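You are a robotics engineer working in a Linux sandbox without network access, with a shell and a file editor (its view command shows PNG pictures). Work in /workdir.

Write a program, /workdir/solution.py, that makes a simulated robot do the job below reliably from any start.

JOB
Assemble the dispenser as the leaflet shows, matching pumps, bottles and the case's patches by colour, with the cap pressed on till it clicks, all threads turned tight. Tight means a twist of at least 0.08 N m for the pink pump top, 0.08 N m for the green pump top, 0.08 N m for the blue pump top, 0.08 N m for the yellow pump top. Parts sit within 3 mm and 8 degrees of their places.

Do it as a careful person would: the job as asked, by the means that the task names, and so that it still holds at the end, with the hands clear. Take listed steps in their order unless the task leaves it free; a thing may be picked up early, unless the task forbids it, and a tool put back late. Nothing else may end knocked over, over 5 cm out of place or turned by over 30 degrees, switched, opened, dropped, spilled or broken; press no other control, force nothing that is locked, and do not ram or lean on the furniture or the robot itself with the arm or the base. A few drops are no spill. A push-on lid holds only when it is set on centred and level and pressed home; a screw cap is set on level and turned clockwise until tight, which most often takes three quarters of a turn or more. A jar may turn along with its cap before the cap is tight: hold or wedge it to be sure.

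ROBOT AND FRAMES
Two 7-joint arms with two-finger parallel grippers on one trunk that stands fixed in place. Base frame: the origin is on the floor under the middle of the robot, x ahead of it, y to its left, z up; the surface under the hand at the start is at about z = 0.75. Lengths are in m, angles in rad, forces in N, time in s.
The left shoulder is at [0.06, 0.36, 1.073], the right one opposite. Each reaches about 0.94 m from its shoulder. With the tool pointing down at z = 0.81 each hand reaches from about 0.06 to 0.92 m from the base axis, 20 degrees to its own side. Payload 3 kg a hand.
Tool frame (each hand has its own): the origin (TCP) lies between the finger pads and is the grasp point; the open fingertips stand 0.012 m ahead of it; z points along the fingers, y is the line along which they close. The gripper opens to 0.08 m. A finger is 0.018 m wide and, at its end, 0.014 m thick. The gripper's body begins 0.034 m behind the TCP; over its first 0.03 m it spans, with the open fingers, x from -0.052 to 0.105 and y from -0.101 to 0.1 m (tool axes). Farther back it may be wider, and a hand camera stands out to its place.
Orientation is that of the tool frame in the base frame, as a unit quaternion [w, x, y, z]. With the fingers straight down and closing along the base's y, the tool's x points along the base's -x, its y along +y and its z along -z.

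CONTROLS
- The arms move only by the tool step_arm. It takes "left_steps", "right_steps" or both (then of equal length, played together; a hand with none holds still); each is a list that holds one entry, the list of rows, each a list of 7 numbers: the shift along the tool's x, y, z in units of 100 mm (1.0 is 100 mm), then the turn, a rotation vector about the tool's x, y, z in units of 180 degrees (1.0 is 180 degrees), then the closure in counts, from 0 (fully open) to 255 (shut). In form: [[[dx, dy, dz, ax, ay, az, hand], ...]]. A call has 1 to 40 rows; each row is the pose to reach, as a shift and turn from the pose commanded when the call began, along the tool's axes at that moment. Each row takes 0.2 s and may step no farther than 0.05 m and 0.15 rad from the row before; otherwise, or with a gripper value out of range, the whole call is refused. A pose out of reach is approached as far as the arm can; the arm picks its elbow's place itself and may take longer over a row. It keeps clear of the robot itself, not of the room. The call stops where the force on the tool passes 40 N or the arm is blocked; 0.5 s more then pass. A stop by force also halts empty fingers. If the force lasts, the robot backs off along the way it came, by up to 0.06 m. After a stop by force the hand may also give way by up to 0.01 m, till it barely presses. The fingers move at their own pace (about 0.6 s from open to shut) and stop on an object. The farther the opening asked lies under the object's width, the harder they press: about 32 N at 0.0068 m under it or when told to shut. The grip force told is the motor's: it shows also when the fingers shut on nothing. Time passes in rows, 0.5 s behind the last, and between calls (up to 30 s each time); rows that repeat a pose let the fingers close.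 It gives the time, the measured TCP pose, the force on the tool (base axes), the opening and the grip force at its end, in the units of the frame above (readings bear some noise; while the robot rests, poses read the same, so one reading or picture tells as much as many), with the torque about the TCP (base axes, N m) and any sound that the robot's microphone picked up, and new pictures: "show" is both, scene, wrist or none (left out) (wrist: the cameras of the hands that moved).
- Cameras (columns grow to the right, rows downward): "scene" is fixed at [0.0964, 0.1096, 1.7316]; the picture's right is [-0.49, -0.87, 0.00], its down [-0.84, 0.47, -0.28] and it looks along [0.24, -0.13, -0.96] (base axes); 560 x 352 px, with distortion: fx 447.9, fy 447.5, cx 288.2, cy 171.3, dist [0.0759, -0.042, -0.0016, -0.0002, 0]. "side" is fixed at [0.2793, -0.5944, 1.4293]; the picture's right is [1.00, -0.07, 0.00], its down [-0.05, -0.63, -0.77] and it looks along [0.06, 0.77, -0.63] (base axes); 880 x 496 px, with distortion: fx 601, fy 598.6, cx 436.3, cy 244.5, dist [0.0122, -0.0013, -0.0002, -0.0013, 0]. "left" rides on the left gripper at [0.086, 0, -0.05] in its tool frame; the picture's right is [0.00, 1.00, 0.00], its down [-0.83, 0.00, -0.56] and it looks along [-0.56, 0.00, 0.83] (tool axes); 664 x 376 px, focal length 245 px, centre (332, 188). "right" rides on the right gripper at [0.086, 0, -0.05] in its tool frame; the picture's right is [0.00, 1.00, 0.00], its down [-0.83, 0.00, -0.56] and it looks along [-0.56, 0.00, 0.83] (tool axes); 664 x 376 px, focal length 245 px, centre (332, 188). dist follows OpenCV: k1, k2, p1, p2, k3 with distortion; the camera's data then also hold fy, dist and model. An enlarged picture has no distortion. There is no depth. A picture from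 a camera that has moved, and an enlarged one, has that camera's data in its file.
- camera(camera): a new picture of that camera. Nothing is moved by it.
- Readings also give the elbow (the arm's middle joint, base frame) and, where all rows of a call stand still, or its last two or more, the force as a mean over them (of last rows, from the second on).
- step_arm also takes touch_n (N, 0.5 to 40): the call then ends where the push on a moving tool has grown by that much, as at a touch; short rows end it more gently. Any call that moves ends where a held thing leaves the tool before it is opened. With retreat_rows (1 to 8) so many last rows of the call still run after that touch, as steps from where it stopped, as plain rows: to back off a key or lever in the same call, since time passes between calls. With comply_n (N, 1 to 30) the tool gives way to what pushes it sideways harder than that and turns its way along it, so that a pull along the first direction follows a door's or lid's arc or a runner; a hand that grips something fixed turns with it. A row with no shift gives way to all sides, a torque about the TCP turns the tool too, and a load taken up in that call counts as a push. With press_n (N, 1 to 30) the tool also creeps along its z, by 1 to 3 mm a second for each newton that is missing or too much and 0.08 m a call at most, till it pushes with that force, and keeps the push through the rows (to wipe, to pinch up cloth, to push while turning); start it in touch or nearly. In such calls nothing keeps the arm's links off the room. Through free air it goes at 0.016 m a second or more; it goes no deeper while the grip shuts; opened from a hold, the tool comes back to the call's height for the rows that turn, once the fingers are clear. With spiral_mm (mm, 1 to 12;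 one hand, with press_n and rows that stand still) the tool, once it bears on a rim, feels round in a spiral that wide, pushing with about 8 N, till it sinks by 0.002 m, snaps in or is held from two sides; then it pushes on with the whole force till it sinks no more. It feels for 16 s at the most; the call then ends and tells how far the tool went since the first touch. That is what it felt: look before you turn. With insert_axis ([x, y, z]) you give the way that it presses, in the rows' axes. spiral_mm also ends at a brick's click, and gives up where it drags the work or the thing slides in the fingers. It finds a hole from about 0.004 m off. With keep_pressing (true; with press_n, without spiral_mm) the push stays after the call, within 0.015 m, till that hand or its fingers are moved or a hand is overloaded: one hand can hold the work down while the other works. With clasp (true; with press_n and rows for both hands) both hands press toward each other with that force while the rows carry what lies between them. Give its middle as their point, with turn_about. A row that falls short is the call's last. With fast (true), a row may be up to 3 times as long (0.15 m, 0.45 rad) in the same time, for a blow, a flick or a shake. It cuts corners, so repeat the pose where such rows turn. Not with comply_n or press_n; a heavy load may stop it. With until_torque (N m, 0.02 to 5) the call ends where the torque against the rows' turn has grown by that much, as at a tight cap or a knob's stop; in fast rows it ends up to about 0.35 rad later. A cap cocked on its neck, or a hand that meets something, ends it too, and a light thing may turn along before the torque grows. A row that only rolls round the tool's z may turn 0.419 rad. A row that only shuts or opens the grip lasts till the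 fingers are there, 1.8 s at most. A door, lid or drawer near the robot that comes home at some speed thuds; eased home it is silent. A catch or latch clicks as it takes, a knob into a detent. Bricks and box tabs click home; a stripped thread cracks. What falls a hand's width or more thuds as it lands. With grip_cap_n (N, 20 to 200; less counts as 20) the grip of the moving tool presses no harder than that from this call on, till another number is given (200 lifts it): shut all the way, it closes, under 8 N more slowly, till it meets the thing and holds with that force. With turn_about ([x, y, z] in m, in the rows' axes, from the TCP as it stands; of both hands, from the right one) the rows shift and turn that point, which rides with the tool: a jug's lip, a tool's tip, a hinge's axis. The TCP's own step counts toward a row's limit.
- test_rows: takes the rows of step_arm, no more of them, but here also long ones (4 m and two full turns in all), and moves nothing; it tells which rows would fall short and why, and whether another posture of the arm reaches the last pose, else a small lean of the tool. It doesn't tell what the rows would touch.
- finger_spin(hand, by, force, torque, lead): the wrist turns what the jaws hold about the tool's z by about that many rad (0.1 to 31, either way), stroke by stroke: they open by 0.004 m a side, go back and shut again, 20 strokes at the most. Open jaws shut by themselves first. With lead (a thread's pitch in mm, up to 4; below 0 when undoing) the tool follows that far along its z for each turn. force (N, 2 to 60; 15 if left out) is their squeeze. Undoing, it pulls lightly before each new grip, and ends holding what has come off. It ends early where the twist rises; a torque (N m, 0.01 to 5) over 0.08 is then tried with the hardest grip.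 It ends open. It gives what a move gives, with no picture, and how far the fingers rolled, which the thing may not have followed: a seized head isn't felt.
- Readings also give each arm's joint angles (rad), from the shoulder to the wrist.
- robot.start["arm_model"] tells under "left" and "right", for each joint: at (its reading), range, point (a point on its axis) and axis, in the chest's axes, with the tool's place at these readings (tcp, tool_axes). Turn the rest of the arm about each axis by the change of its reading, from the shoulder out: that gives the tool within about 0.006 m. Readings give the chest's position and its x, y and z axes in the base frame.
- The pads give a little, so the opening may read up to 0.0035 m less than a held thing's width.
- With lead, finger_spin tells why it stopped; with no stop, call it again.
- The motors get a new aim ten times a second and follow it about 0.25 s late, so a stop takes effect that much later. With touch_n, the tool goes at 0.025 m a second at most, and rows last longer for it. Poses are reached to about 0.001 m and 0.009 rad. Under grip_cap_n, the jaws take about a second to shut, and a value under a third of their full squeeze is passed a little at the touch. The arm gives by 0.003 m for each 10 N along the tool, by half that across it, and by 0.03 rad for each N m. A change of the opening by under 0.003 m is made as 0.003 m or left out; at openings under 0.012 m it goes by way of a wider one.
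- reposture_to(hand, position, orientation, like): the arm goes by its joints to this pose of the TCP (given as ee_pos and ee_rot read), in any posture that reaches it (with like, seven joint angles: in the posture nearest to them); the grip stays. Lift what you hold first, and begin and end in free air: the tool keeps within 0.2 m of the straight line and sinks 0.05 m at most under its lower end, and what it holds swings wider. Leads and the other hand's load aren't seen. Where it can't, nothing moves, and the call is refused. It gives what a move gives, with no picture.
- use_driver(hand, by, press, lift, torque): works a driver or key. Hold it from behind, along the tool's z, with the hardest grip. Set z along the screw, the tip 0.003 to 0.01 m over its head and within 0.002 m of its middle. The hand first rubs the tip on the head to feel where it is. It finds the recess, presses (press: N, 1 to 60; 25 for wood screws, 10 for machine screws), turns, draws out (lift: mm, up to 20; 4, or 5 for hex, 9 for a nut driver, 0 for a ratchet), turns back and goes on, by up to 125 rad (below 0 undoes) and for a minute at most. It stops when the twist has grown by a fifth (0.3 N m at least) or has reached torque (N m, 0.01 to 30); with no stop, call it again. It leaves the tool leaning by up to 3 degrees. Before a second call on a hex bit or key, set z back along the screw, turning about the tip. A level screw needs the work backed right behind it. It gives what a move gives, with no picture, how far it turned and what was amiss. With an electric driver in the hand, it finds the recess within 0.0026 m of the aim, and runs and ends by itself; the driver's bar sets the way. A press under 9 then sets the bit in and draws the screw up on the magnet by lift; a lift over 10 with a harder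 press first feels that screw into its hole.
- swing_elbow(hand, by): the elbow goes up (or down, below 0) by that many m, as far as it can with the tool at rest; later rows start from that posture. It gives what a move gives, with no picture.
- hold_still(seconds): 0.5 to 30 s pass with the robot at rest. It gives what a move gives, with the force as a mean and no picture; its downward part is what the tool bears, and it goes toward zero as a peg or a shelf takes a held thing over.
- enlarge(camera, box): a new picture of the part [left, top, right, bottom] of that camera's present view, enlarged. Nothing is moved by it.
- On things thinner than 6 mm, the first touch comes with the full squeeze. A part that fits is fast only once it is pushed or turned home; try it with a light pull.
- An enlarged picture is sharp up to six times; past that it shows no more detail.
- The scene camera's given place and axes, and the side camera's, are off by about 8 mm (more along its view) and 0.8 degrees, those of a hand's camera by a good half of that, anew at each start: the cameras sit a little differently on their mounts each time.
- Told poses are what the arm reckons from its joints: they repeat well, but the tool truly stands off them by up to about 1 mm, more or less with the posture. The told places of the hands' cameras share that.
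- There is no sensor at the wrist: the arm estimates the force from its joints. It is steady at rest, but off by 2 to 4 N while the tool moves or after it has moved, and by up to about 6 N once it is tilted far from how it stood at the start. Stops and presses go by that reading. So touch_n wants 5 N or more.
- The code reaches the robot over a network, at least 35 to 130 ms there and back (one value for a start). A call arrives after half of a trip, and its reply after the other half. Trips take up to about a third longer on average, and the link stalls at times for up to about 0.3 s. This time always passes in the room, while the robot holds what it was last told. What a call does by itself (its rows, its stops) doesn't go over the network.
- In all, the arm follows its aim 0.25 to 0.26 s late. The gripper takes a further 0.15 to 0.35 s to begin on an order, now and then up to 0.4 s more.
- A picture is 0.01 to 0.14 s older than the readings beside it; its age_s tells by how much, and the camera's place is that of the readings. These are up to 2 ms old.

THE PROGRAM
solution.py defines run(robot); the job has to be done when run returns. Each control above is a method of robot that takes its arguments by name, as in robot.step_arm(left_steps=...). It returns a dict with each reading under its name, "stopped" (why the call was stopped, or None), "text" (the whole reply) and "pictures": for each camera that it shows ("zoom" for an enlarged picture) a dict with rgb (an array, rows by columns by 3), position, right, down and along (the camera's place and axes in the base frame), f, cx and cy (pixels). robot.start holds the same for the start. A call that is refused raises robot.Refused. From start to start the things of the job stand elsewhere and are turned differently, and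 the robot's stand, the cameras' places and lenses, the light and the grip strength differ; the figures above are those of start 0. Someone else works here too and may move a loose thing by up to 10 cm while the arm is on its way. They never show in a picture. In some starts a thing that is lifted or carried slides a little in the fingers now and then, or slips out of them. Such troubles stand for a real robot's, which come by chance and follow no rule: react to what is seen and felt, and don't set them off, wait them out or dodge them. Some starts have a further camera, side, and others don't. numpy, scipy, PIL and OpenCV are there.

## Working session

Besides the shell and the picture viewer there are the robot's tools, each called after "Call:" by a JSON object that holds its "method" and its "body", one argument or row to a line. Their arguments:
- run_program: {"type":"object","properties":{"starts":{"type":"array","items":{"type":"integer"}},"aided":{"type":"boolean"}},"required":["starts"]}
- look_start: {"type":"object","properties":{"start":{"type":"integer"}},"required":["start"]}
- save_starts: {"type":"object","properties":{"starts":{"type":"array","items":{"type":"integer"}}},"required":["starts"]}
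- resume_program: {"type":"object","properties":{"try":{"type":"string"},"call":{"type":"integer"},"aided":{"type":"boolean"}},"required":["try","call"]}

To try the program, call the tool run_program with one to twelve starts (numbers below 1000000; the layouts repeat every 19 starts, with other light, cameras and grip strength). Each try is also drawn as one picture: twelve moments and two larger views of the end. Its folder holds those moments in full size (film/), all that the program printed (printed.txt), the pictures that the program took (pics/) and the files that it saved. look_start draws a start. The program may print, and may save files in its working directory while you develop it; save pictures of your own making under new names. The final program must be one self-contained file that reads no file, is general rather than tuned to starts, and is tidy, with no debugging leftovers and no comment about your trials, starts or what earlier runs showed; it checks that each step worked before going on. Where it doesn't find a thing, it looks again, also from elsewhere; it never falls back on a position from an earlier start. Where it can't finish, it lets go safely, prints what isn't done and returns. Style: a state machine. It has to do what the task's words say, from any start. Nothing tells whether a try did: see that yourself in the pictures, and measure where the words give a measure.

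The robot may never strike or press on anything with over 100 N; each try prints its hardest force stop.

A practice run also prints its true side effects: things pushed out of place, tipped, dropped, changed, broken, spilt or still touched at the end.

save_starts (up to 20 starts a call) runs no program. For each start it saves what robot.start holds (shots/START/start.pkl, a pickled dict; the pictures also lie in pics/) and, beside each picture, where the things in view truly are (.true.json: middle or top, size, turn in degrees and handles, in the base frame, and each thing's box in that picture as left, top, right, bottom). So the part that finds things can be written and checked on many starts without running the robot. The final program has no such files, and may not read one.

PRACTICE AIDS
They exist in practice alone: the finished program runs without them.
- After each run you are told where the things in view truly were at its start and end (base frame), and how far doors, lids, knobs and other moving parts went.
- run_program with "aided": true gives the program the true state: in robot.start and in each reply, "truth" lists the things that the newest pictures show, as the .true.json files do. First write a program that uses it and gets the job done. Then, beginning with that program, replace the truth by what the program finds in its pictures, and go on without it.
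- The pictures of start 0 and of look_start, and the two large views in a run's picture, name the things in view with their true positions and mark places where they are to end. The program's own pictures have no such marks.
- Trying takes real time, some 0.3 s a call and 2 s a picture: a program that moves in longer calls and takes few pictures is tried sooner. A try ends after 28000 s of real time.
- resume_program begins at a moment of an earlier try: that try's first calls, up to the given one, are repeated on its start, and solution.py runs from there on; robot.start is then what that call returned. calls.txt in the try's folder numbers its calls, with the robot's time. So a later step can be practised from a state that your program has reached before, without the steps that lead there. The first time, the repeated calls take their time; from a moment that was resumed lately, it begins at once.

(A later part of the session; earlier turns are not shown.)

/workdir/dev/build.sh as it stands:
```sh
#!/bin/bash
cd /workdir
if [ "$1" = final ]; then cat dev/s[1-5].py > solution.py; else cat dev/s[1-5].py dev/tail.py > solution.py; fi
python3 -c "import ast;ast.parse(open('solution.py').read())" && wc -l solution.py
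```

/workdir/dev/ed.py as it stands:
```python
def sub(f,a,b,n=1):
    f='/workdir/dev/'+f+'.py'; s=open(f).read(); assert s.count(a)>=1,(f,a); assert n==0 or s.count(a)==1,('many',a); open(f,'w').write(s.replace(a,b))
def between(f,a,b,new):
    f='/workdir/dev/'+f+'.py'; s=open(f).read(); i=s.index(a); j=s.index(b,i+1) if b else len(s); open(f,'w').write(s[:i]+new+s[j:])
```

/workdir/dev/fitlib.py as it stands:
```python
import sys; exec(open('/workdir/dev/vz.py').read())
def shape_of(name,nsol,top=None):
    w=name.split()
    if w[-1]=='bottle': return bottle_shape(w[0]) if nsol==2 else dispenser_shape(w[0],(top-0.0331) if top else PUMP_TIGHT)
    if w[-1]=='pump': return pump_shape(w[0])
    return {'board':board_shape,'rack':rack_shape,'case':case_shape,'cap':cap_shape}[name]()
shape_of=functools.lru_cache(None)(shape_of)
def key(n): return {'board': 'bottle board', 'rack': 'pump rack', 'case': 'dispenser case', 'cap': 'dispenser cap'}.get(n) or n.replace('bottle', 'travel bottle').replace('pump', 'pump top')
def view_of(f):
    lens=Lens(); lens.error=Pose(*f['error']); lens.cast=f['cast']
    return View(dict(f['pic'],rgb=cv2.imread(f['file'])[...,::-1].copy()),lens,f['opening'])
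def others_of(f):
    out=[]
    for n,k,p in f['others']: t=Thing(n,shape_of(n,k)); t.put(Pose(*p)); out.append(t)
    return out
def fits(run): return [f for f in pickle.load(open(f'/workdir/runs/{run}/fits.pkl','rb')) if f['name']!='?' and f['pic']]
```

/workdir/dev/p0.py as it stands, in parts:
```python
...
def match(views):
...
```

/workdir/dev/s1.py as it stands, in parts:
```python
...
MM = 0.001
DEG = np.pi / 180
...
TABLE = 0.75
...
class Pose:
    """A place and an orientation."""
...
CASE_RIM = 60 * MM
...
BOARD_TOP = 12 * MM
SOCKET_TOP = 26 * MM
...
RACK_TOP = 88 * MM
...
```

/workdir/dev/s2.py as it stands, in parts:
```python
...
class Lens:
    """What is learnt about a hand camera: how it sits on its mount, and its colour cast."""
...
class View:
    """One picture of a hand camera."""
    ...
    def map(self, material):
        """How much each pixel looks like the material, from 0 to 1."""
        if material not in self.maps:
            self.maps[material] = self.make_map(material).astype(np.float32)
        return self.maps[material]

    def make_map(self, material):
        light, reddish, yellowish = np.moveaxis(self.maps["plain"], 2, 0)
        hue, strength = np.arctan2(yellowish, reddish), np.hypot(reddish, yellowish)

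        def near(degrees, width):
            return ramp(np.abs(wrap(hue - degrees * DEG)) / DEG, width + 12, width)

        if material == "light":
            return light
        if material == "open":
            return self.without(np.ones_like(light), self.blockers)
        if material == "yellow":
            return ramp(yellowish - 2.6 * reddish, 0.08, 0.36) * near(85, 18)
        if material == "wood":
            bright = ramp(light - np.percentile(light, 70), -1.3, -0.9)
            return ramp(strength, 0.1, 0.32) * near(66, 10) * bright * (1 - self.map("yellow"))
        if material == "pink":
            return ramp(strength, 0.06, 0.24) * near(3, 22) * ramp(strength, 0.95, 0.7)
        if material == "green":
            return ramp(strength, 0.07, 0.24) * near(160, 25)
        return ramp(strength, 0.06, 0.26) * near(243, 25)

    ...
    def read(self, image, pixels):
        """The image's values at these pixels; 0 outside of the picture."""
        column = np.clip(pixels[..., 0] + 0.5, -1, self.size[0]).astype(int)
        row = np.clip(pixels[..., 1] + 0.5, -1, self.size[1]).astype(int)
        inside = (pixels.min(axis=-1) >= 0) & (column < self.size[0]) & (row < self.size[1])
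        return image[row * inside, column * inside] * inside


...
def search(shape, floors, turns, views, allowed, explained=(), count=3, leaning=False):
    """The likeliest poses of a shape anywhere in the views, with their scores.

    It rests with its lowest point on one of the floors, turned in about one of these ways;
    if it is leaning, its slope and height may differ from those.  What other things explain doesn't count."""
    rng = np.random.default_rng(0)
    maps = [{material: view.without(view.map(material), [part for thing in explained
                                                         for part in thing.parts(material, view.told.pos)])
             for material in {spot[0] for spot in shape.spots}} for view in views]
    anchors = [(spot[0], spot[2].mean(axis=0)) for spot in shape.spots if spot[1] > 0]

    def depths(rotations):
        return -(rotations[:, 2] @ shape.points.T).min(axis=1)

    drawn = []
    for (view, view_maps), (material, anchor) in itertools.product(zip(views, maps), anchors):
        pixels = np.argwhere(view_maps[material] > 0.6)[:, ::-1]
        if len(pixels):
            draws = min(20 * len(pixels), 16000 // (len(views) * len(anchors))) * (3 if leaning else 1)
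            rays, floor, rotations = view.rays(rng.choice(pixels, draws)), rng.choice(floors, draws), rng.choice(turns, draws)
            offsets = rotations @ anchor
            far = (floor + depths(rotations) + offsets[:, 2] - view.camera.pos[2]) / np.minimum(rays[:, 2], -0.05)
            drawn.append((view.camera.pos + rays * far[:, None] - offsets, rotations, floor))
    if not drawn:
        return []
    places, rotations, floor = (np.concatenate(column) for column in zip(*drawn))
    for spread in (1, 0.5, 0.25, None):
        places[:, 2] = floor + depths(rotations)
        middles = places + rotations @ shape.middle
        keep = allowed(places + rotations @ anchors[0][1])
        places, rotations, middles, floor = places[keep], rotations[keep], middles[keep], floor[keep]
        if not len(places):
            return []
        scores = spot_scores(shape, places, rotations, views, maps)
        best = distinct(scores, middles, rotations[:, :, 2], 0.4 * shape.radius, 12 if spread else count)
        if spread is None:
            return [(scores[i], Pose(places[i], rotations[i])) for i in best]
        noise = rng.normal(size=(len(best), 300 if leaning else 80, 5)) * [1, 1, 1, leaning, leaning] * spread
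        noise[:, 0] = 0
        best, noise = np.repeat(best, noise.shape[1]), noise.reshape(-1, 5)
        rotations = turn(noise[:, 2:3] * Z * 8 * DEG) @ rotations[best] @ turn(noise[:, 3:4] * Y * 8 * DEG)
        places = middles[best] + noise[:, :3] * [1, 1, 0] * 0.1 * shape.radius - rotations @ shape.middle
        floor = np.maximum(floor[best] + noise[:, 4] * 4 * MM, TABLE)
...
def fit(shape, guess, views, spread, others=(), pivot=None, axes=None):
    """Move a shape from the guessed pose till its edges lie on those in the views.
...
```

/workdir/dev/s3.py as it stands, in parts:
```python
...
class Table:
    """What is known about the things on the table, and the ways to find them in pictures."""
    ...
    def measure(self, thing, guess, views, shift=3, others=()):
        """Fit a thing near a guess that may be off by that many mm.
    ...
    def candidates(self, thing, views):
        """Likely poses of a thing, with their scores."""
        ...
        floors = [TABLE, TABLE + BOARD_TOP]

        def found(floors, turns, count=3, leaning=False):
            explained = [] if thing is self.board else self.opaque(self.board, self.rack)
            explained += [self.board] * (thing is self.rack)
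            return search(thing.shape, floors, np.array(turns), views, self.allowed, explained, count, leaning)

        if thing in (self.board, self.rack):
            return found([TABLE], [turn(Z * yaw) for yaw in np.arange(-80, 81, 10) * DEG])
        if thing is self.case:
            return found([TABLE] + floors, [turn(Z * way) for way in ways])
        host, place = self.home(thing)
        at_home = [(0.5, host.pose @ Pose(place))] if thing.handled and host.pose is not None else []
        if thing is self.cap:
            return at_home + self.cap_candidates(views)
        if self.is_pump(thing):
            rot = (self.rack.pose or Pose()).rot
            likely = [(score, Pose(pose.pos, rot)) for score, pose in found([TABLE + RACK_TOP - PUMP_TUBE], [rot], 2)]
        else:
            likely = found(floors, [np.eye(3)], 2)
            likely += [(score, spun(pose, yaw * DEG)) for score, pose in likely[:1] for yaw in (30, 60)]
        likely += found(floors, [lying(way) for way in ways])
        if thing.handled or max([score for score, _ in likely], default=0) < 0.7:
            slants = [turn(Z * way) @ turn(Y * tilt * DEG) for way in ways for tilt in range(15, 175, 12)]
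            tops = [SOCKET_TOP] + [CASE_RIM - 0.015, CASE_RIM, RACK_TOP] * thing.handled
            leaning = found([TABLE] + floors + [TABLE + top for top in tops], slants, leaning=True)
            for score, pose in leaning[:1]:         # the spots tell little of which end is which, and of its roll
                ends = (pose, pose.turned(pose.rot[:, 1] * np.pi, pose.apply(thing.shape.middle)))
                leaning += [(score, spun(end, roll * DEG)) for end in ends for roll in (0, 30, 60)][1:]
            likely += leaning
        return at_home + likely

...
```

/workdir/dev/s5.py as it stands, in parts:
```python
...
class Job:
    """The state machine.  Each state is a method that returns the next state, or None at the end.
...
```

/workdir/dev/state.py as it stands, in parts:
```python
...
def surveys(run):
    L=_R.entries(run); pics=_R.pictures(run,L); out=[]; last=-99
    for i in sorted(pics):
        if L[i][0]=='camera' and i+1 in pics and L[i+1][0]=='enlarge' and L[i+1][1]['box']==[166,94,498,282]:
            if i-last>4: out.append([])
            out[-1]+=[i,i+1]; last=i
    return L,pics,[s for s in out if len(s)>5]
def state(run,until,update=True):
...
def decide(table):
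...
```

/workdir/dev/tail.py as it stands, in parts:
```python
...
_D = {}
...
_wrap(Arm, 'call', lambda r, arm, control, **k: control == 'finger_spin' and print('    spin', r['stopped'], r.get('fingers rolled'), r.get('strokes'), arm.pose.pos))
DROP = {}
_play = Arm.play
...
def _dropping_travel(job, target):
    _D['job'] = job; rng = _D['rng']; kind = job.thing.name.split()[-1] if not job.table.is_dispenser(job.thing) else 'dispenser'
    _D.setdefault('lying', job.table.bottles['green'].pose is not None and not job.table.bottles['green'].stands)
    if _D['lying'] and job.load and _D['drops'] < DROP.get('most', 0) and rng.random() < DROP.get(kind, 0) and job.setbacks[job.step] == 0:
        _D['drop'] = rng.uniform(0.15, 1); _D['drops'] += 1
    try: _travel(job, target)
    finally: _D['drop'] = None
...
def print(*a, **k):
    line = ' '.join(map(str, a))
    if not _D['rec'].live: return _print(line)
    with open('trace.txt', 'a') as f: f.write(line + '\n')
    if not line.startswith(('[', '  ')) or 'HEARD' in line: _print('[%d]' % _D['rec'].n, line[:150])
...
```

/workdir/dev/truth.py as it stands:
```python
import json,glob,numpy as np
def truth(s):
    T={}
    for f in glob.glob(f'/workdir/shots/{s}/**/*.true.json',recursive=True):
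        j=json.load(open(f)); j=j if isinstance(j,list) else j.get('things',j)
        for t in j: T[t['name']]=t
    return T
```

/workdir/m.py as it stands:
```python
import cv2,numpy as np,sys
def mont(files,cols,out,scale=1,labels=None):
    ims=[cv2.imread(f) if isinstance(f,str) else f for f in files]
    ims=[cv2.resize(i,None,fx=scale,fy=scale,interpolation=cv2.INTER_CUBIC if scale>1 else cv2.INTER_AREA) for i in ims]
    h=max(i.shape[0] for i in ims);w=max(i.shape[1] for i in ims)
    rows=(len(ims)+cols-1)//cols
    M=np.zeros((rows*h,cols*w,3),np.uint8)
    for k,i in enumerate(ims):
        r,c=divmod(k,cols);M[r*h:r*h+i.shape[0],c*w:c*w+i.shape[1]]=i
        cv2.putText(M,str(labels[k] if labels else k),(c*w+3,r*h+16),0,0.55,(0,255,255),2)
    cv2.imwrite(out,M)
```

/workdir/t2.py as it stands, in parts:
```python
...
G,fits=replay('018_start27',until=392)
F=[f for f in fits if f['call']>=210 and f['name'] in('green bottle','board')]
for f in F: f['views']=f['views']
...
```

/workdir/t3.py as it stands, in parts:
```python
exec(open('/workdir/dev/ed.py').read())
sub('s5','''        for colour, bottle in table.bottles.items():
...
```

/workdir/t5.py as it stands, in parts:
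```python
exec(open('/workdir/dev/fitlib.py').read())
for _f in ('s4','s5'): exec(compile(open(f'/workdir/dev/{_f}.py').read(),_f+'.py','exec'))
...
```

View /workdir/v1.png

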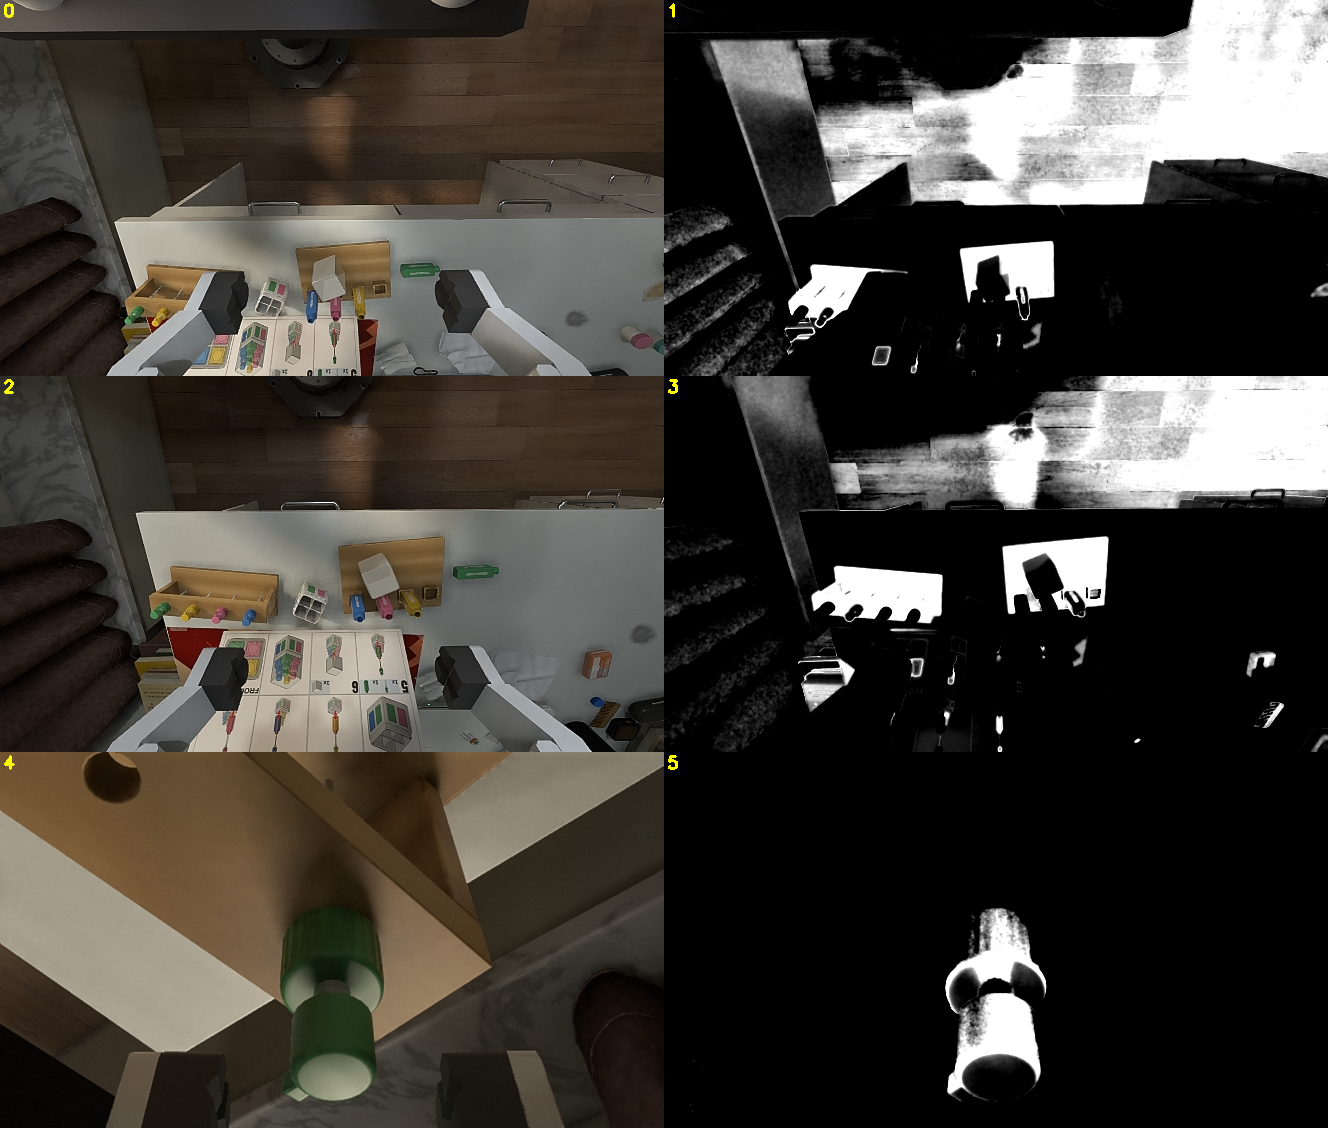

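```bash
cd /workdir; python3 - <<'EOF'
exec(open('/workdir/dev/ed.py').read())
sub('s2','count=3, leaning=False):','count=3, leaning=False, effort=1):')
sub('s2','''    anchors = [(spot[0], spot[2].mean(axis=0)) for spot in shape.spots if spot[1] > 0]
''','''    anchors = [(material, points) for material, weight, points, _ in shape.spots if weight > 0]
''')
sub('s2',"* (3 if leaning else 1)","* effort")
sub('s2',"offsets = rotations @ anchor\n","offsets = np.einsum(\"nij,nj->ni\", rotations, rng.choice(anchor, draws))\n")
sub('s2',"anchors[0][1])","anchors[0][1].mean(axis=0))")
sub('s2',"12 if spread else count)","9 + 3 * effort if spread else count)")
sub('s3',"def found(floors, turns, count=3, leaning=False):","def found(floors, turns, count=3, **options):")
sub('s3',"explained, count, leaning)","explained, count, **options)")
sub('s3',"slants, leaning=True)","slants, leaning=True, effort=3)")
sub('s3',"np.arange(-80, 81, 10) * DEG])","np.arange(-80, 81, 10) * DEG], 4, effort=4)")
EOF
cat > t8.py <<'EOF'
exec(open('/workdir/dev/state.py').read())
import glob
for run in sorted(r.split('/')[-2] for r in glob.glob('runs/0*/log.pkl') if r[5:8]>='017'):
    L,P,S=surveys(run); lens=Lens(); tr=[x for e in L[:8] if not isinstance(e[2],str) for x in e[2].get('truth') or [] if x['name']=='bottle board']
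    V=[View(dict(list(L[i][2]['pictures'].values())[0],rgb=cv2.imread(P[i])[...,::-1].copy()),lens,0.08) for i in sorted(P)[:2]]
    if not tr: continue
    t=Table(); t0=time.time(); out=[]
    for s,g in t.candidates(t.board,V):
        p,q=t.measure(t.board,g,V,8); out.append('%s%.2f/%.2f'%('*' if np.linalg.norm((p.pos-tr[0]['centre'])[:2])<0.015 else ' ',s,q))
    print(run,*out,'%.1fs'%(time.time()-t0))
L,P,S=surveys('020_start103'); lens=Lens(); View(dict(list(L[4][2]['pictures'].values())[0],rgb=cv2.imread(P[4])[...,::-1].copy()),lens,0.08)
i=max(j for j in P if j<=225); v=View(dict(list(L[i][2]['pictures'].values())[0],rgb=cv2.imread(P[i])[...,::-1].copy()),lens,0.036)
pl=v.map('plain')
for r in (165,185,205):print(np.round(np.arctan2(pl[r,276:392:6,2],pl[r,276:392:6,1])/DEG),'\n',np.hypot(pl[r,276:392:6,2],pl[r,276:392:6,1]).round(1))
EOF
export OMP_NUM_THREADS=1 OPENBLAS_NUM_THREADS=1; time python3 t8.py
```

```text
017_start42 *0.92/0.75  0.61/0.54  0.60/0.29  0.57/0.33 1.5s
017_start43 *0.87/0.68  0.78/0.40  0.68/0.27  0.66/0.48 1.7s
017_start44 *0.79/0.71  0.61/0.35  0.60/0.36  0.53/0.22 1.6s
017_start50 *0.90/0.70  0.65/0.43  0.62/0.37  0.58/0.19 1.2s
018_start22 *0.85/0.76  0.72/0.22  0.58/0.23  0.58/0.33 1.4s
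018_start27 *0.85/0.63  0.65/0.20  0.63/0.42  0.58/0.27 1.3s
018_start28 *0.82/0.76  0.74/0.41  0.67/0.31  0.61/0.29 1.2s
018_start29 *0.87/0.65  0.67/0.41  0.65/0.44  0.58/0.27 1.3s
018_start30 *0.90/0.71  0.73/0.48  0.59/0.48  0.53/0.32 1.5s
018_start32 *0.77/0.64  0.72/0.37  0.60/0.30  0.58/0.32 1.7s
018_start33 *0.94/0.74  0.71/0.46  0.67/0.29  0.66/0.50 1.7s
018_start63 *0.79/0.64  0.64/0.34  0.56/0.30  0.54/0.23 1.4s
019_start20 *0.85/0.80  0.67/0.22  0.60/0.49  0.57/0.25 1.6s
019_start24 *0.83/0.69  0.73/0.45  0.57/0.33  0.52/0.54 2.1s
019_start31 *0.92/0.69  0.62/0.37  0.62/0.43  0.58/0.28 2.0s
019_start34 *0.81/0.67  0.60/0.29  0.56/0.49  0.55/0.45 1.8s
019_start35 *0.86/0.67  0.69/0.40  0.63/0.26  0.58/0.34 1.7s
019_start36 *0.92/0.67  0.71/0.45  0.65/0.29  0.61/0.44 1.5s
019_start40 *0.85/0.75  0.70/0.46  0.64/0.30  0.55/0.25 1.4s
019_start56 *0.82/0.62  0.60/0.37  0.56/0.38  0.51/0.44 1.3s
020_start101 *0.79/0.73  0.63/0.37  0.55/0.39  0.53/0.43 1.2s
020_start102 *0.92/0.69  0.82/0.45  0.71/0.31  0.63/0.48 1.4s
020_start103 *0.87/0.56  0.63/0.22  0.59/0.25  0.55/0.20 1.6s
020_start104 *0.84/0.77  0.75/0.43  0.68/0.30  0.59/0.29 1.7s
020_start105 *0.90/0.60  0.64/0.43  0.61/0.49  0.56/0.38 1.7s
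020_start106 *0.90/0.71  0.78/0.48  0.59/0.48  0.54/0.36 1.6s
020_start107 *0.91/0.71  0.69/0.39  0.65/0.44  0.61/0.38 1.8s
020_start108 *0.84/0.66  0.72/0.43  0.63/0.33  0.63/0.33 1.8s
[ 62.  63.  66.  72. 102. 122. 121. 129. 129. 132. 131. 133. 126. 125. 114.  89.  67.  62.  60.  59.] 
 [0.2 0.3 0.3 0.4 0.4 0.5 0.5 0.5 0.5 0.5 0.5 0.5 0.5 0.5 0.5 0.6 0.4 0.2 0.2 0.2]
[ 59.  64. 112. 119. 113. 124. 121. 130. 127. 137. 136. 134. 131. 133. 131. 114. 108.  75.  57.  60.] 
 [0.2 0.2 0.4 0.4 0.5 0.5 0.5 0.5 0.5 0.5 0.5 0.5 0.5 0.5 0.4 0.4 0.5 0.2 0.2 0.2]
[ 60.  86.  98. 114. 116. 126. 136. 141. 147. 147. 149. 151. 152. 149. 147. 130. 113.  95.  57.  58.] 
 [0.2 0.3 0.5 0.5 0.5 0.5 0.4 0.5 0.4 0.4 0.4 0.4 0.4 0.4 0.4 0.4 0.4 0.4 0.2 0.2]
real	0m48.827s
user	0m46.956s
sys	0m1.779s
```

```bash
cd /workdir; python3 - <<'EOF'
exec(open('/workdir/dev/ed.py').read())
sub('s2','near(160, 25)','near(151, 34)')
EOF
export OMP_NUM_THREADS=1 OPENBLAS_NUM_THREADS=1; python3 dev/stats.py 018 019 020 | cut -c1-200 | tail -40; cat dev/collect.py; cat dev/vz.py | head -20
```

```text
{'bottle': ['start27@374:7', 'start29@229:4', 'start30@235:3'], 'disp': ['start63@332:2', 'start104@316:3'], 'cap': ['start36@314:2']}
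load ('bottle', 'carry') 48 [0.38 0.85] [(0.14, 0.55, 'start27@254'), (0.23, 0.26, 'start27@310'), (0.23, 0.43, 'start27@287')] gain [(0.11, 'start106@219'), (0.2, 'start27@287'), (0.41, 'start27@254'
load ('bottle', 'insert') 76 [0.62 0.8 ] [(0.22, 0.39, 'start27@291'), (0.24, 0.28, 'start27@314'), (0.47, 0.63, 'start107@217')] gain [(0.16, 'start107@217'), (0.16, 'start29@229'), (0.17, 'start27@2
load ('cap', 'carry') 19 [0.59 0.77] [(0.49, 0.21, 'start102@286'), (0.6, 0.86, 'start56@347'), (0.64, 0.92, 'start34@311')] gain [(0.24, 'start108@298'), (0.26, 'start56@347'), (0.28, 'start34@311')]
load ('cap', 'insert') 20 [0.35 0.72] [(0.32, 0.38, 'start102@290'), (0.35, 0.34, 'start56@351'), (0.4, 0.38, 'start107@320')] gain [(0.06, 'start102@290'), (0.1, 'start30@342'), (0.25, 'start104@360'
load ('disp', 'carry') 86 [0.73 0.85] [(0.62, 0.69, 'start104@132'), (0.64, 0.76, 'start105@127'), (0.69, 0.76, 'start32@86')] gain [(0.1, 'start24@66'), (0.11, 'start33@202'), (0.12, 'start105@127')]
load ('disp', 'insert') 171 [0.48 0.81] [(0.24, 0.64, 'start104@316'), (0.25, 0.49, 'start104@316'), (0.29, 0.5, 'start104@316')] gain [(0.42, 'start34@291'), (0.42, 'start56@325'), (0.44, 'start36@28
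load ('pump', 'carry') 86 [0.71 0.81] [(0.44, 0.76, 'start107@256'), (0.57, 0.88, 'start105@301'), (0.65, 0.71, 'start104@155')] gain [(0.16, 'start56@165'), (0.31, 'start105@301'), (0.32, 'start107@2
load ('pump', 'insert') 164 [0.32 0.82] [(0.11, 0.81, 'start106@38'), (0.13, 0.65, 'start56@170'), (0.15, 0.55, 'start56@229')] gain [(0.6, 'start105@37'), (0.62, 'start101@97'), (0.7, 'start106@38')]
host ('bottle', 0) 40 [0.59 0.76] [(0.52, 'start27@214'), (0.59, 'start103@212'), (0.59, 'start29@229'), (0.61, 'start29@229')]
host ('bottle', 1) 22 [0.53 0.61] [(0.35, 'start27@214'), (0.53, 'start29@229'), (0.54, 'start29@229'), (0.54, 'start30@235')]
host ('cap', 0) 20 [0.63 0.69] [(0.62, 'start63@367'), (0.63, 'start102@290'), (0.63, 'start107@320'), (0.65, 'start104@360')]
host ('cap', 1) 20 [0.88 1.06] [(0.85, 'start35@296'), (0.88, 'start28@340'), (0.97, 'start63@367'), (1.01, 'start33@284')]
host ('disp', 0) 85 [0.61 0.79] [(0.56, 'start56@325'), (0.57, 'start36@289'), (0.59, 'start27@496'), (0.59, 'start34@291')]
host ('disp', 1) 85 [0.72 0.78] [(0.65, 'start24@182'), (0.67, 'start56@203'), (0.68, 'start32@150'), (0.69, 'start36@171')]
host ('pump', 0) 82 [0.8  0.95] [(0.7, 'start29@284'), (0.72, 'start63@297'), (0.75, 'start36@252'), (0.76, 'start56@229')]
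host ('pump', 1) 82 [0.81 0.96] [(0.75, 'start63@34'), (0.76, 'start56@229'), (0.78, 'start29@284'), (0.8, 'start36@252')]
thing ('bottle', 'approach') 96 [0.87 0.95] [(0.85, 'start36@46'), (0.86, 'start22@197'), (0.86, 'start28@72'), (0.87, 'start104@68')]
thing ('bottle', 'check') 40 [0.89 0.96] [(0.84, 'start108@40'), (0.87, 'start34@46'), (0.89, 'start106@229'), (0.9, 'start107@225')]
thing ('cap', 'approach') 38 [0.72 0.82] [(0.63, 'start36@301'), (0.71, 'start36@301'), (0.72, 'start102@277'), (0.72, 'start30@329')]
thing ('cap', 'check') 19 [0.63 0.74] [(0.62, 'start36@332'), (0.63, 'start105@377'), (0.64, 'start35@306'), (0.68, 'start34@327')]
thing ('disp', 'approach') 172 [0.87 0.94] [(0.74, 'start20@146'), (0.75, 'start20@146'), (0.78, 'start32@78'), (0.84, 'start32@138')]
thing ('disp', 'check') 83 [0.76 0.86] [(0.24, 'start32@163'), (0.73, 'start108@157'), (0.73, 'start20@166'), (0.75, 'start104@345')]
thing ('pump', 'approach') 350 [0.59 0.92] [(0.42, 'start31@137'), (0.42, 'start31@72'), (0.42, 'start31@96'), (0.43, 'start40@184')]
thing ('pump', 'check') 82 [0.57 0.64] [(0.42, 'start63@43'), (0.54, 'start105@162'), (0.54, 'start24@220'), (0.54, 'start32@66')]
"""collect the single-view fits of a run into runs/RUN/fits.pkl (plain data)"""
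import sys; sys.path.insert(0,'/workdir/dev')
from replay import *
run=sys.argv[1]
G,fits=replay(run)
L=entries(run); P=pictures(run,L)
def pp(p): return None if p is None else (p.pos,p.rot)
out=[]
for f in fits:
    if len(f['views'])!=1: continue
    v=f['views'][0]
    out.append(dict(call=f['call'],name=f['name'],guess=pp(f['guess']),pose=pp(f['pose']),q=f['q'],spread=f['spread'],pivot=f['pivot'],axes=f['axes'],truth=f['truth'],
      others=[(o.name,len(o.shape.solids),pp(o.pose)) for o in f['others']],nsol=len(f['shape'].solids),top=f['shape'].points[:,2].max(),error=pp(v.lens.error),cast=v.lens.cast,file=P.get(f['call']),
      pic={k:x for k,x in list(L[f['call']][2]['pictures'].values())[0].items()} if L[f['call']][2]['pictures'] else None,opening=np.linalg.norm(v.blockers[0][0]-v.blockers[3][0])))
pickle.dump(out,open(f'/workdir/runs/{run}/fits.pkl','wb')); print(run,len(out))
import sys,time,pickle; sys.path.insert(0,'/workdir/dev'); sys.path.insert(0,'/workdir')
from ld import load,pics,bgr,mont
from truth import truth
for _f in ('s1','s2','s3'): exec(compile(open(f'/workdir/dev/{_f}.py').read(),_f+'.py','exec'))
np.set_printoptions(precision=4,suppress=True,linewidth=200)
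def draw(view,items,others=(),crop=None,gain=1.3):
    k=1; im=np.clip(view.rgb[...,::-1]*gain,0,255).astype(np.uint8); allp=[]
    P=[px for shape,pose in items for m,pts,px,n in visible_edges(shape,pose,view,others)]
    P=np.vstack(P) if P else np.array([[332.,188]]); o=np.zeros(2)
    if crop:
        c=(P.min(0)+P.max(0))/2; h=(P.max(0)-P.min(0)).max()/2*1.15+6; k=crop/2/h; o=c-h
        im=cv2.warpAffine(im,np.array([[k,0,-o[0]*k],[0,k,-o[1]*k]]),(crop,crop),flags=cv2.INTER_CUBIC)
    im=np.ascontiguousarray(im)
    for p in ((P-o)*k).round().astype(int): cv2.circle(im,tuple(map(int,p)),1 if crop else 0,(0,0,255),-1)
    return im
def tpose(t):
    n=t['name']; c=np.array(t['centre'],float); yaw=(t['yaw']+90)*DEG
    dz={'travel':0.0445,'pump top':-0.0185,'case':0.03,'cap':0.0345,'board':0.013,'rack':0.044}
    return upright(c-Z*[v for k,v in dz.items() if k in n][0],yaw)
```

```bash
cd /workdir; export OMP_NUM_THREADS=1 OPENBLAS_NUM_THREADS=1; (python3 dev/collect.py 020_start103 &) ; cat > t8.py <<'EOF'
exec(open('/workdir/dev/fitlib.py').read())
import glob,re
src=open('dev/s2.py').read(); new=View.make_map
G=dict(globals()); exec(src.replace('near(151, 34)','near(160, 25)'),G); old=G['View'].make_map
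rows=[]
for run in sorted(r.split('/')[-2] for r in glob.glob('runs/0*/fits.pkl')):
    for f in fits(run):
        if not (f['name'].startswith('green') or f['name']=='case') or f['q']<0.4 or key(f['name']) not in f['truth']: continue
        if f['name']=='case' and f['call']%3: continue
        sh=shape_of(f['name'],f['nsol'],round(f['top'],4)); r=[]
        for m in (old,new):
            View.make_map=m; v=view_of(f); p,q=fit(sh,Pose(*f['guess']),[v],f['spread'],others_of(f),f['pivot'],f['axes']); r.append((p,q))
        rows.append((run[4:],f['call'],f['name'],r[0][1],r[1][1],np.linalg.norm(r[0][0].pos-r[1][0].pos)/MM))
for n in ('green bottle','green pump','case'):
    R=[r for r in rows if r[2]==n]; a=np.array([r[3:] for r in R]); print(n,len(R),a.mean(0),'worst',sorted([(round(r[4]-r[3],2),r[0],r[1]) for r in R])[:3],'best',sorted([(round(r[4]-r[3],2),round(r[4],2),r[0],r[1]) for r in R])[-3:],'shift',np.percentile(a[:,2],[50,90,100]).round(2))
EOF
sleep 240; time python3 t8.py 2>&1 | sed 's/np.float64//g'
```

```text
020_start103 127
green bottle 375 [0.838  0.8518 0.1979] worst [((-0.1), 'start28', 319), ((-0.03), 'start27', 424), ((-0.03), 'start33', 264)] best [((0.22), (0.88), 'start30', 214), ((0.26), (0.68), 'start63', 347), ((0.28), (0.7), 'start63', 336)] shift [ 0.03  0.28 10.1 ]
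green pump 94 [0.7515 0.7931 0.1545] worst [((-0.02), 'start22', 270), ((-0.02), 'start30', 280), ((-0.01), 'start33', 232)] best [((0.25), (0.78), 'start43', 238), ((0.26), (0.85), 'start30', 269), ((0.29), (0.87), 'start30', 269)] shift [0.03 0.45 2.72]
case 34 [0.7306 0.7309 0.0003] worst [((0.0), 'start103', 129), ((0.0), 'start103', 186), ((-0.0), 'start103', 192)] best [((0.0), (0.97), 'start29', 348), ((-0.0), (0.99), 'start103', 348), ((0.01), (0.67), 'start30', 321)] shift [0.   0.   0.01]
real	1m4.847s
user	1m4.168s
sys	0m0.420s
```

```bash
cd /workdir; export OMP_NUM_THREADS=1 OPENBLAS_NUM_THREADS=1; cat > t8.py <<'EOF'
exec(open('/workdir/dev/fitlib.py').read())
import glob,re
src=open('dev/s2.py').read(); base=View.make_map
def variant(a,b):
    assert a in src; G=dict(globals()); exec(src.replace(a,b),G); return G['View'].make_map
col=sys.argv[1]; new={'pink':variant('near(3, 22)','near(6, 28)'),'blue':variant('near(243, 25)','near(240, 35)')}[col]
rows=[]
for run in sorted(r.split('/')[-2] for r in glob.glob('runs/0*/fits.pkl')):
    for f in fits(run):
        if not f['name'].startswith(col) or f['q']<0.4 or key(f['name']) not in f['truth']: continue
        sh=shape_of(f['name'],f['nsol'],round(f['top'],4)); r=[]
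        for m in (base,new):
            View.make_map=m; v=view_of(f); p,q=fit(sh,Pose(*f['guess']),[v],f['spread'],others_of(f),f['pivot'],f['axes']); r.append((p,q))
        rows.append((run[4:],f['call'],f['name'],r[0][1],r[1][1],np.linalg.norm(r[0][0].pos-r[1][0].pos)/MM))
for n in (col+' bottle',col+' pump'):
    R=[r for r in rows if r[2]==n]; a=np.array([r[3:] for r in R]); print(n,len(R),a.mean(0),np.percentile(a[:,:2],5,axis=0),'worst',sorted([(round(r[4]-r[3],2),r[0],r[1]) for r in R])[:3],'best',sorted([(round(r[4]-r[3],2),round(r[4],2),r[0],r[1]) for r in R])[-3:],'shift',np.percentile(a[:,2],[50,90,100]).round(2))
EOF
(python3 t8.py pink > o1.txt 2>&1 &); python3 t8.py blue > o2.txt 2>&1; sleep 10; cat o1.txt o2.txt | sed 's/np.float64//g'
```

```text
pink bottle 167 [0.8892 0.8933 0.0955] [0.718  0.7341] worst [((-0.04), 'start43', 229), ((-0.03), 'start28', 260), ((-0.02), 'start22', 191)] best [((0.05), (0.91), 'start42', 28), ((0.1), (0.97), 'start103', 176), ((0.17), (0.88), 'start22', 168)] shift [0.03 0.28 0.78]
pink pump 87 [0.8258 0.8307 0.0736] [0.6322 0.6298] worst [((-0.04), 'start43', 198), ((-0.03), 'start33', 173), ((-0.02), 'start27', 161)] best [((0.06), (0.89), 'start22', 142), ((0.07), (0.82), 'start27', 144), ((0.07), (0.84), 'start27', 144)] shift [0.02 0.21 0.82]
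blue bottle 201 [0.858  0.8585 0.0501] [0.7032 0.7047] worst [((-0.1), 'start103', 134), ((-0.02), 'start42', 213), ((-0.02), 'start42', 213)] best [((0.04), (0.84), 'start27', 127), ((0.04), (0.84), 'start30', 124), ((0.04), (0.86), 'start27', 127)] shift [0.   0.05 6.26]
blue pump 97 [0.8303 0.8308 0.0096] [0.6258 0.6256] worst [((-0.01), 'start33', 117), ((-0.01), 'start43', 146), ((0.0), 'start103', 83)] best [((0.01), (0.83), 'start22', 96), ((0.01), (0.83), 'start27', 84), ((0.03), (0.89), 'start33', 120)] shift [0.   0.02 0.22]
```

```bash
cd /workdir; grep -n "left the tool" -B6 runs/018_start27/trace.txt | cut -c1-150 | head -30; grep -n "left the tool" -B6 runs/019_start20/trace.txt | cut -c1-150 | head -8; cat > t8.py <<'EOF'
import sys,glob,re
for f in sorted(glob.glob('/workdir/runs/0*/trace.txt')):
    if f.split('/')[3]<'017': continue
    step=None; out=[]; last=None
    for l in open(f):
        m=re.match(r'\[(\d+) t=(\d+).*\] (\w+): (.*)',l)
        if m:
            if m[3]=='grip': last=None
            call,st,step=m[1],m[3],m[4]
        m=re.search(r'load q.*in hand \[(.*?)\]',l)
        if m:
            import numpy as np; p=np.array(m[1].split(),float)
            if last is not None and np.linalg.norm(p-last)>3.5: out.append('%s@%s:%.0f'%(step.replace('move the ','').replace(' to the case','C'),call,np.linalg.norm(p-last)))
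            last=p
        if 'left the tool' in l and 'row' in l: out.append('OUT '+step[9:]+'@'+call)
    print(f.split('/')[3],out)
EOF
python3 t8.py
```

```text
191-    load q 0.69 0.78 in hand [45.7 -0.3 48.2] [0.4855 0.2938 0.7806] y-97 t0.5 ERR [-0.2 -0.5  0.1] yaw -0 tilt 0
192-    measure board q 0.35 moved [-0.6 -1.3  0. ] [0.4358 0.217  0.75  ] y-8 t0.0 ERR [-1.2 -1.   0. ] yaw 0 tilt 0
193-Setback (move the green bottle): the board is not where it was
194-[219 t=434 r=850] recover: move the green bottle
195-[220 t=438 r=855] survey: move the green bottle
196-      HEARD thud call 224
197:Setback (move the green bottle): the left arm was stopped: stopped in row 7 (left hand): the held thing left the tool; the commanded pose is now t
--
213-    measure green bottle q 0.97 moved [ 0.1 -0.2  0. ] [0.317  0.0952 0.7614] y-61 t90.0 ERR [-0.6 -0.8 -0.6] yaw -0 tilt 90
214-[251 t=482 r=906] grip: move the green bottle
215-    feel False left [-0.2 -0.7 -0.1] [0.6, 0.3, 1.9]
216-[254 t=486 r=909] carry: move the green bottle
217-    goal [0.4623 0.5376 0.7614] yaw -0 lean 0 w 0.0229
218-    load q 0.14 0.55 in hand [64.2  0.2 25.9] [0.3183 0.0942 0.759 ] y-62 t78.6 ERR [-0.9 -0.2  3.8] yaw 0 tilt 87
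219:Setback (move the green bottle): the left arm was stopped: stopped in row 19 (left hand): the held thing left the tool; the commanded pose is now 
--
263-    load q 0.24 0.28 in hand [24.8 -0.   3.1] [0.4318 0.5382 0.7822] y0 t89.5 ERR [ 0.3 -0.7 16.6] yaw 0 tilt 99
264-    settle miss [0.2 0.2 0.1]
265-    feel True left [-0.9 -0.4 21.6] [-1.4, 0.6, -1.8]
266-    feel True left [-0.7 -1.2 20. ] [-0.8, 1.5, 0.2]
267-Setback (move the green bottle): the green bottle does not go into its place
268-[321 t=573 r=1015] recover: move the green bottle
269:Setback (move the green bottle): the left arm was stopped: stopped in row 12 (left hand): the held thing left the tool; the commanded pose is now 
40-    measure pink bottle q 0.95 moved [-0.1 -0.2  0. ] [0.513  0.1445 0.762 ] y36 t0.0 ERR [ 1.  -1.5  0.5] yaw -1 tilt 0
41-[51 t=89 r=428] grip: move the pink bottle
42-    feel False left [0.1 0.1 0.3] [-0.6, -0.5, 1.6]
43-[54 t=94 r=433] carry: move the pink bottle
44-    goal [0.4805 0.1517 0.762 ] yaw -90 lean 1 w 0.0226
45-    load q 0.87 0.94 in hand [ 1.2 -0.6 68.4] [0.5124 0.1444 0.7871] y36 t0.7 ERR [ 0.9 -0.4 -0.4] yaw -1 tilt 0
46:Setback (move the pink bottle): the left arm was stopped: stopped in row 19 (left hand): the held thing left the tool; the commanded pose is now th
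--
017_start42 []
017_start43 []
017_start44 []
017_start50 []
018_start22 []
018_start27 ['OUT green bottle@220', 'OUT green bottle@254', 'OUT green bottle@321', 'green bottle@374:4']
018_start28 []
018_start29 []
018_start30 []
018_start32 []
018_start33 []
018_start63 []
019_start20 ['OUT pink bottle@54']
019_start24 []
019_start31 []
019_start34 []
019_start35 []
019_start36 []
019_start40 []
019_start56 []
020_start101 []
020_start102 []
020_start103 []
020_start104 ['blue pump@160:8']
020_start105 ['OUT green bottle@227']
020_start106 []
020_start107 []
020_start108 []
```

```bash
cd /workdir; python3 - <<'EOF'
exec(open('/workdir/dev/ed.py').read())
between('s3',"            tops = [SOCKET_TOP]","            for score, pose in leaning[:1]","""            tops = TABLE + np.array([0, 0, BOARD_TOP, SOCKET_TOP, CASE_RIM - 0.015, CASE_RIM, RACK_TOP])
            leaning = found(tops, slants, leaning=True, effort=4)
""")
between('tail',"    _D.setdefault('lying'","        _D['drop'] = rng","""    if job.load and _D['drops'] < DROP.get('most', 0) and rng.random() < DROP.get(kind, 0) and job.setbacks[job.step] == 0:
""")
sub('tail',"DROP = {}","""DROP = dict(most=9, pump=1, cap=1)
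_in_case = Job.in_case; _skipped = set(); _decide = Job.decide
Job.in_case = lambda job, colour: _in_case(job, colour) or colour in _skipped
def _skipping_decide(job):
    if DROP and not job.load and job.thing is not None and job.setbacks[job.step] >= 3:
        print('SKIP', job.step)
        if job.thing.colour is None: return job.give_up
        _skipped.add(job.thing.colour); job.step = 'skip'
    return _decide(job)
Job.decide = _skipping_decide""")
EOF
dev/build.sh
```

```text
2125 solution.py
```

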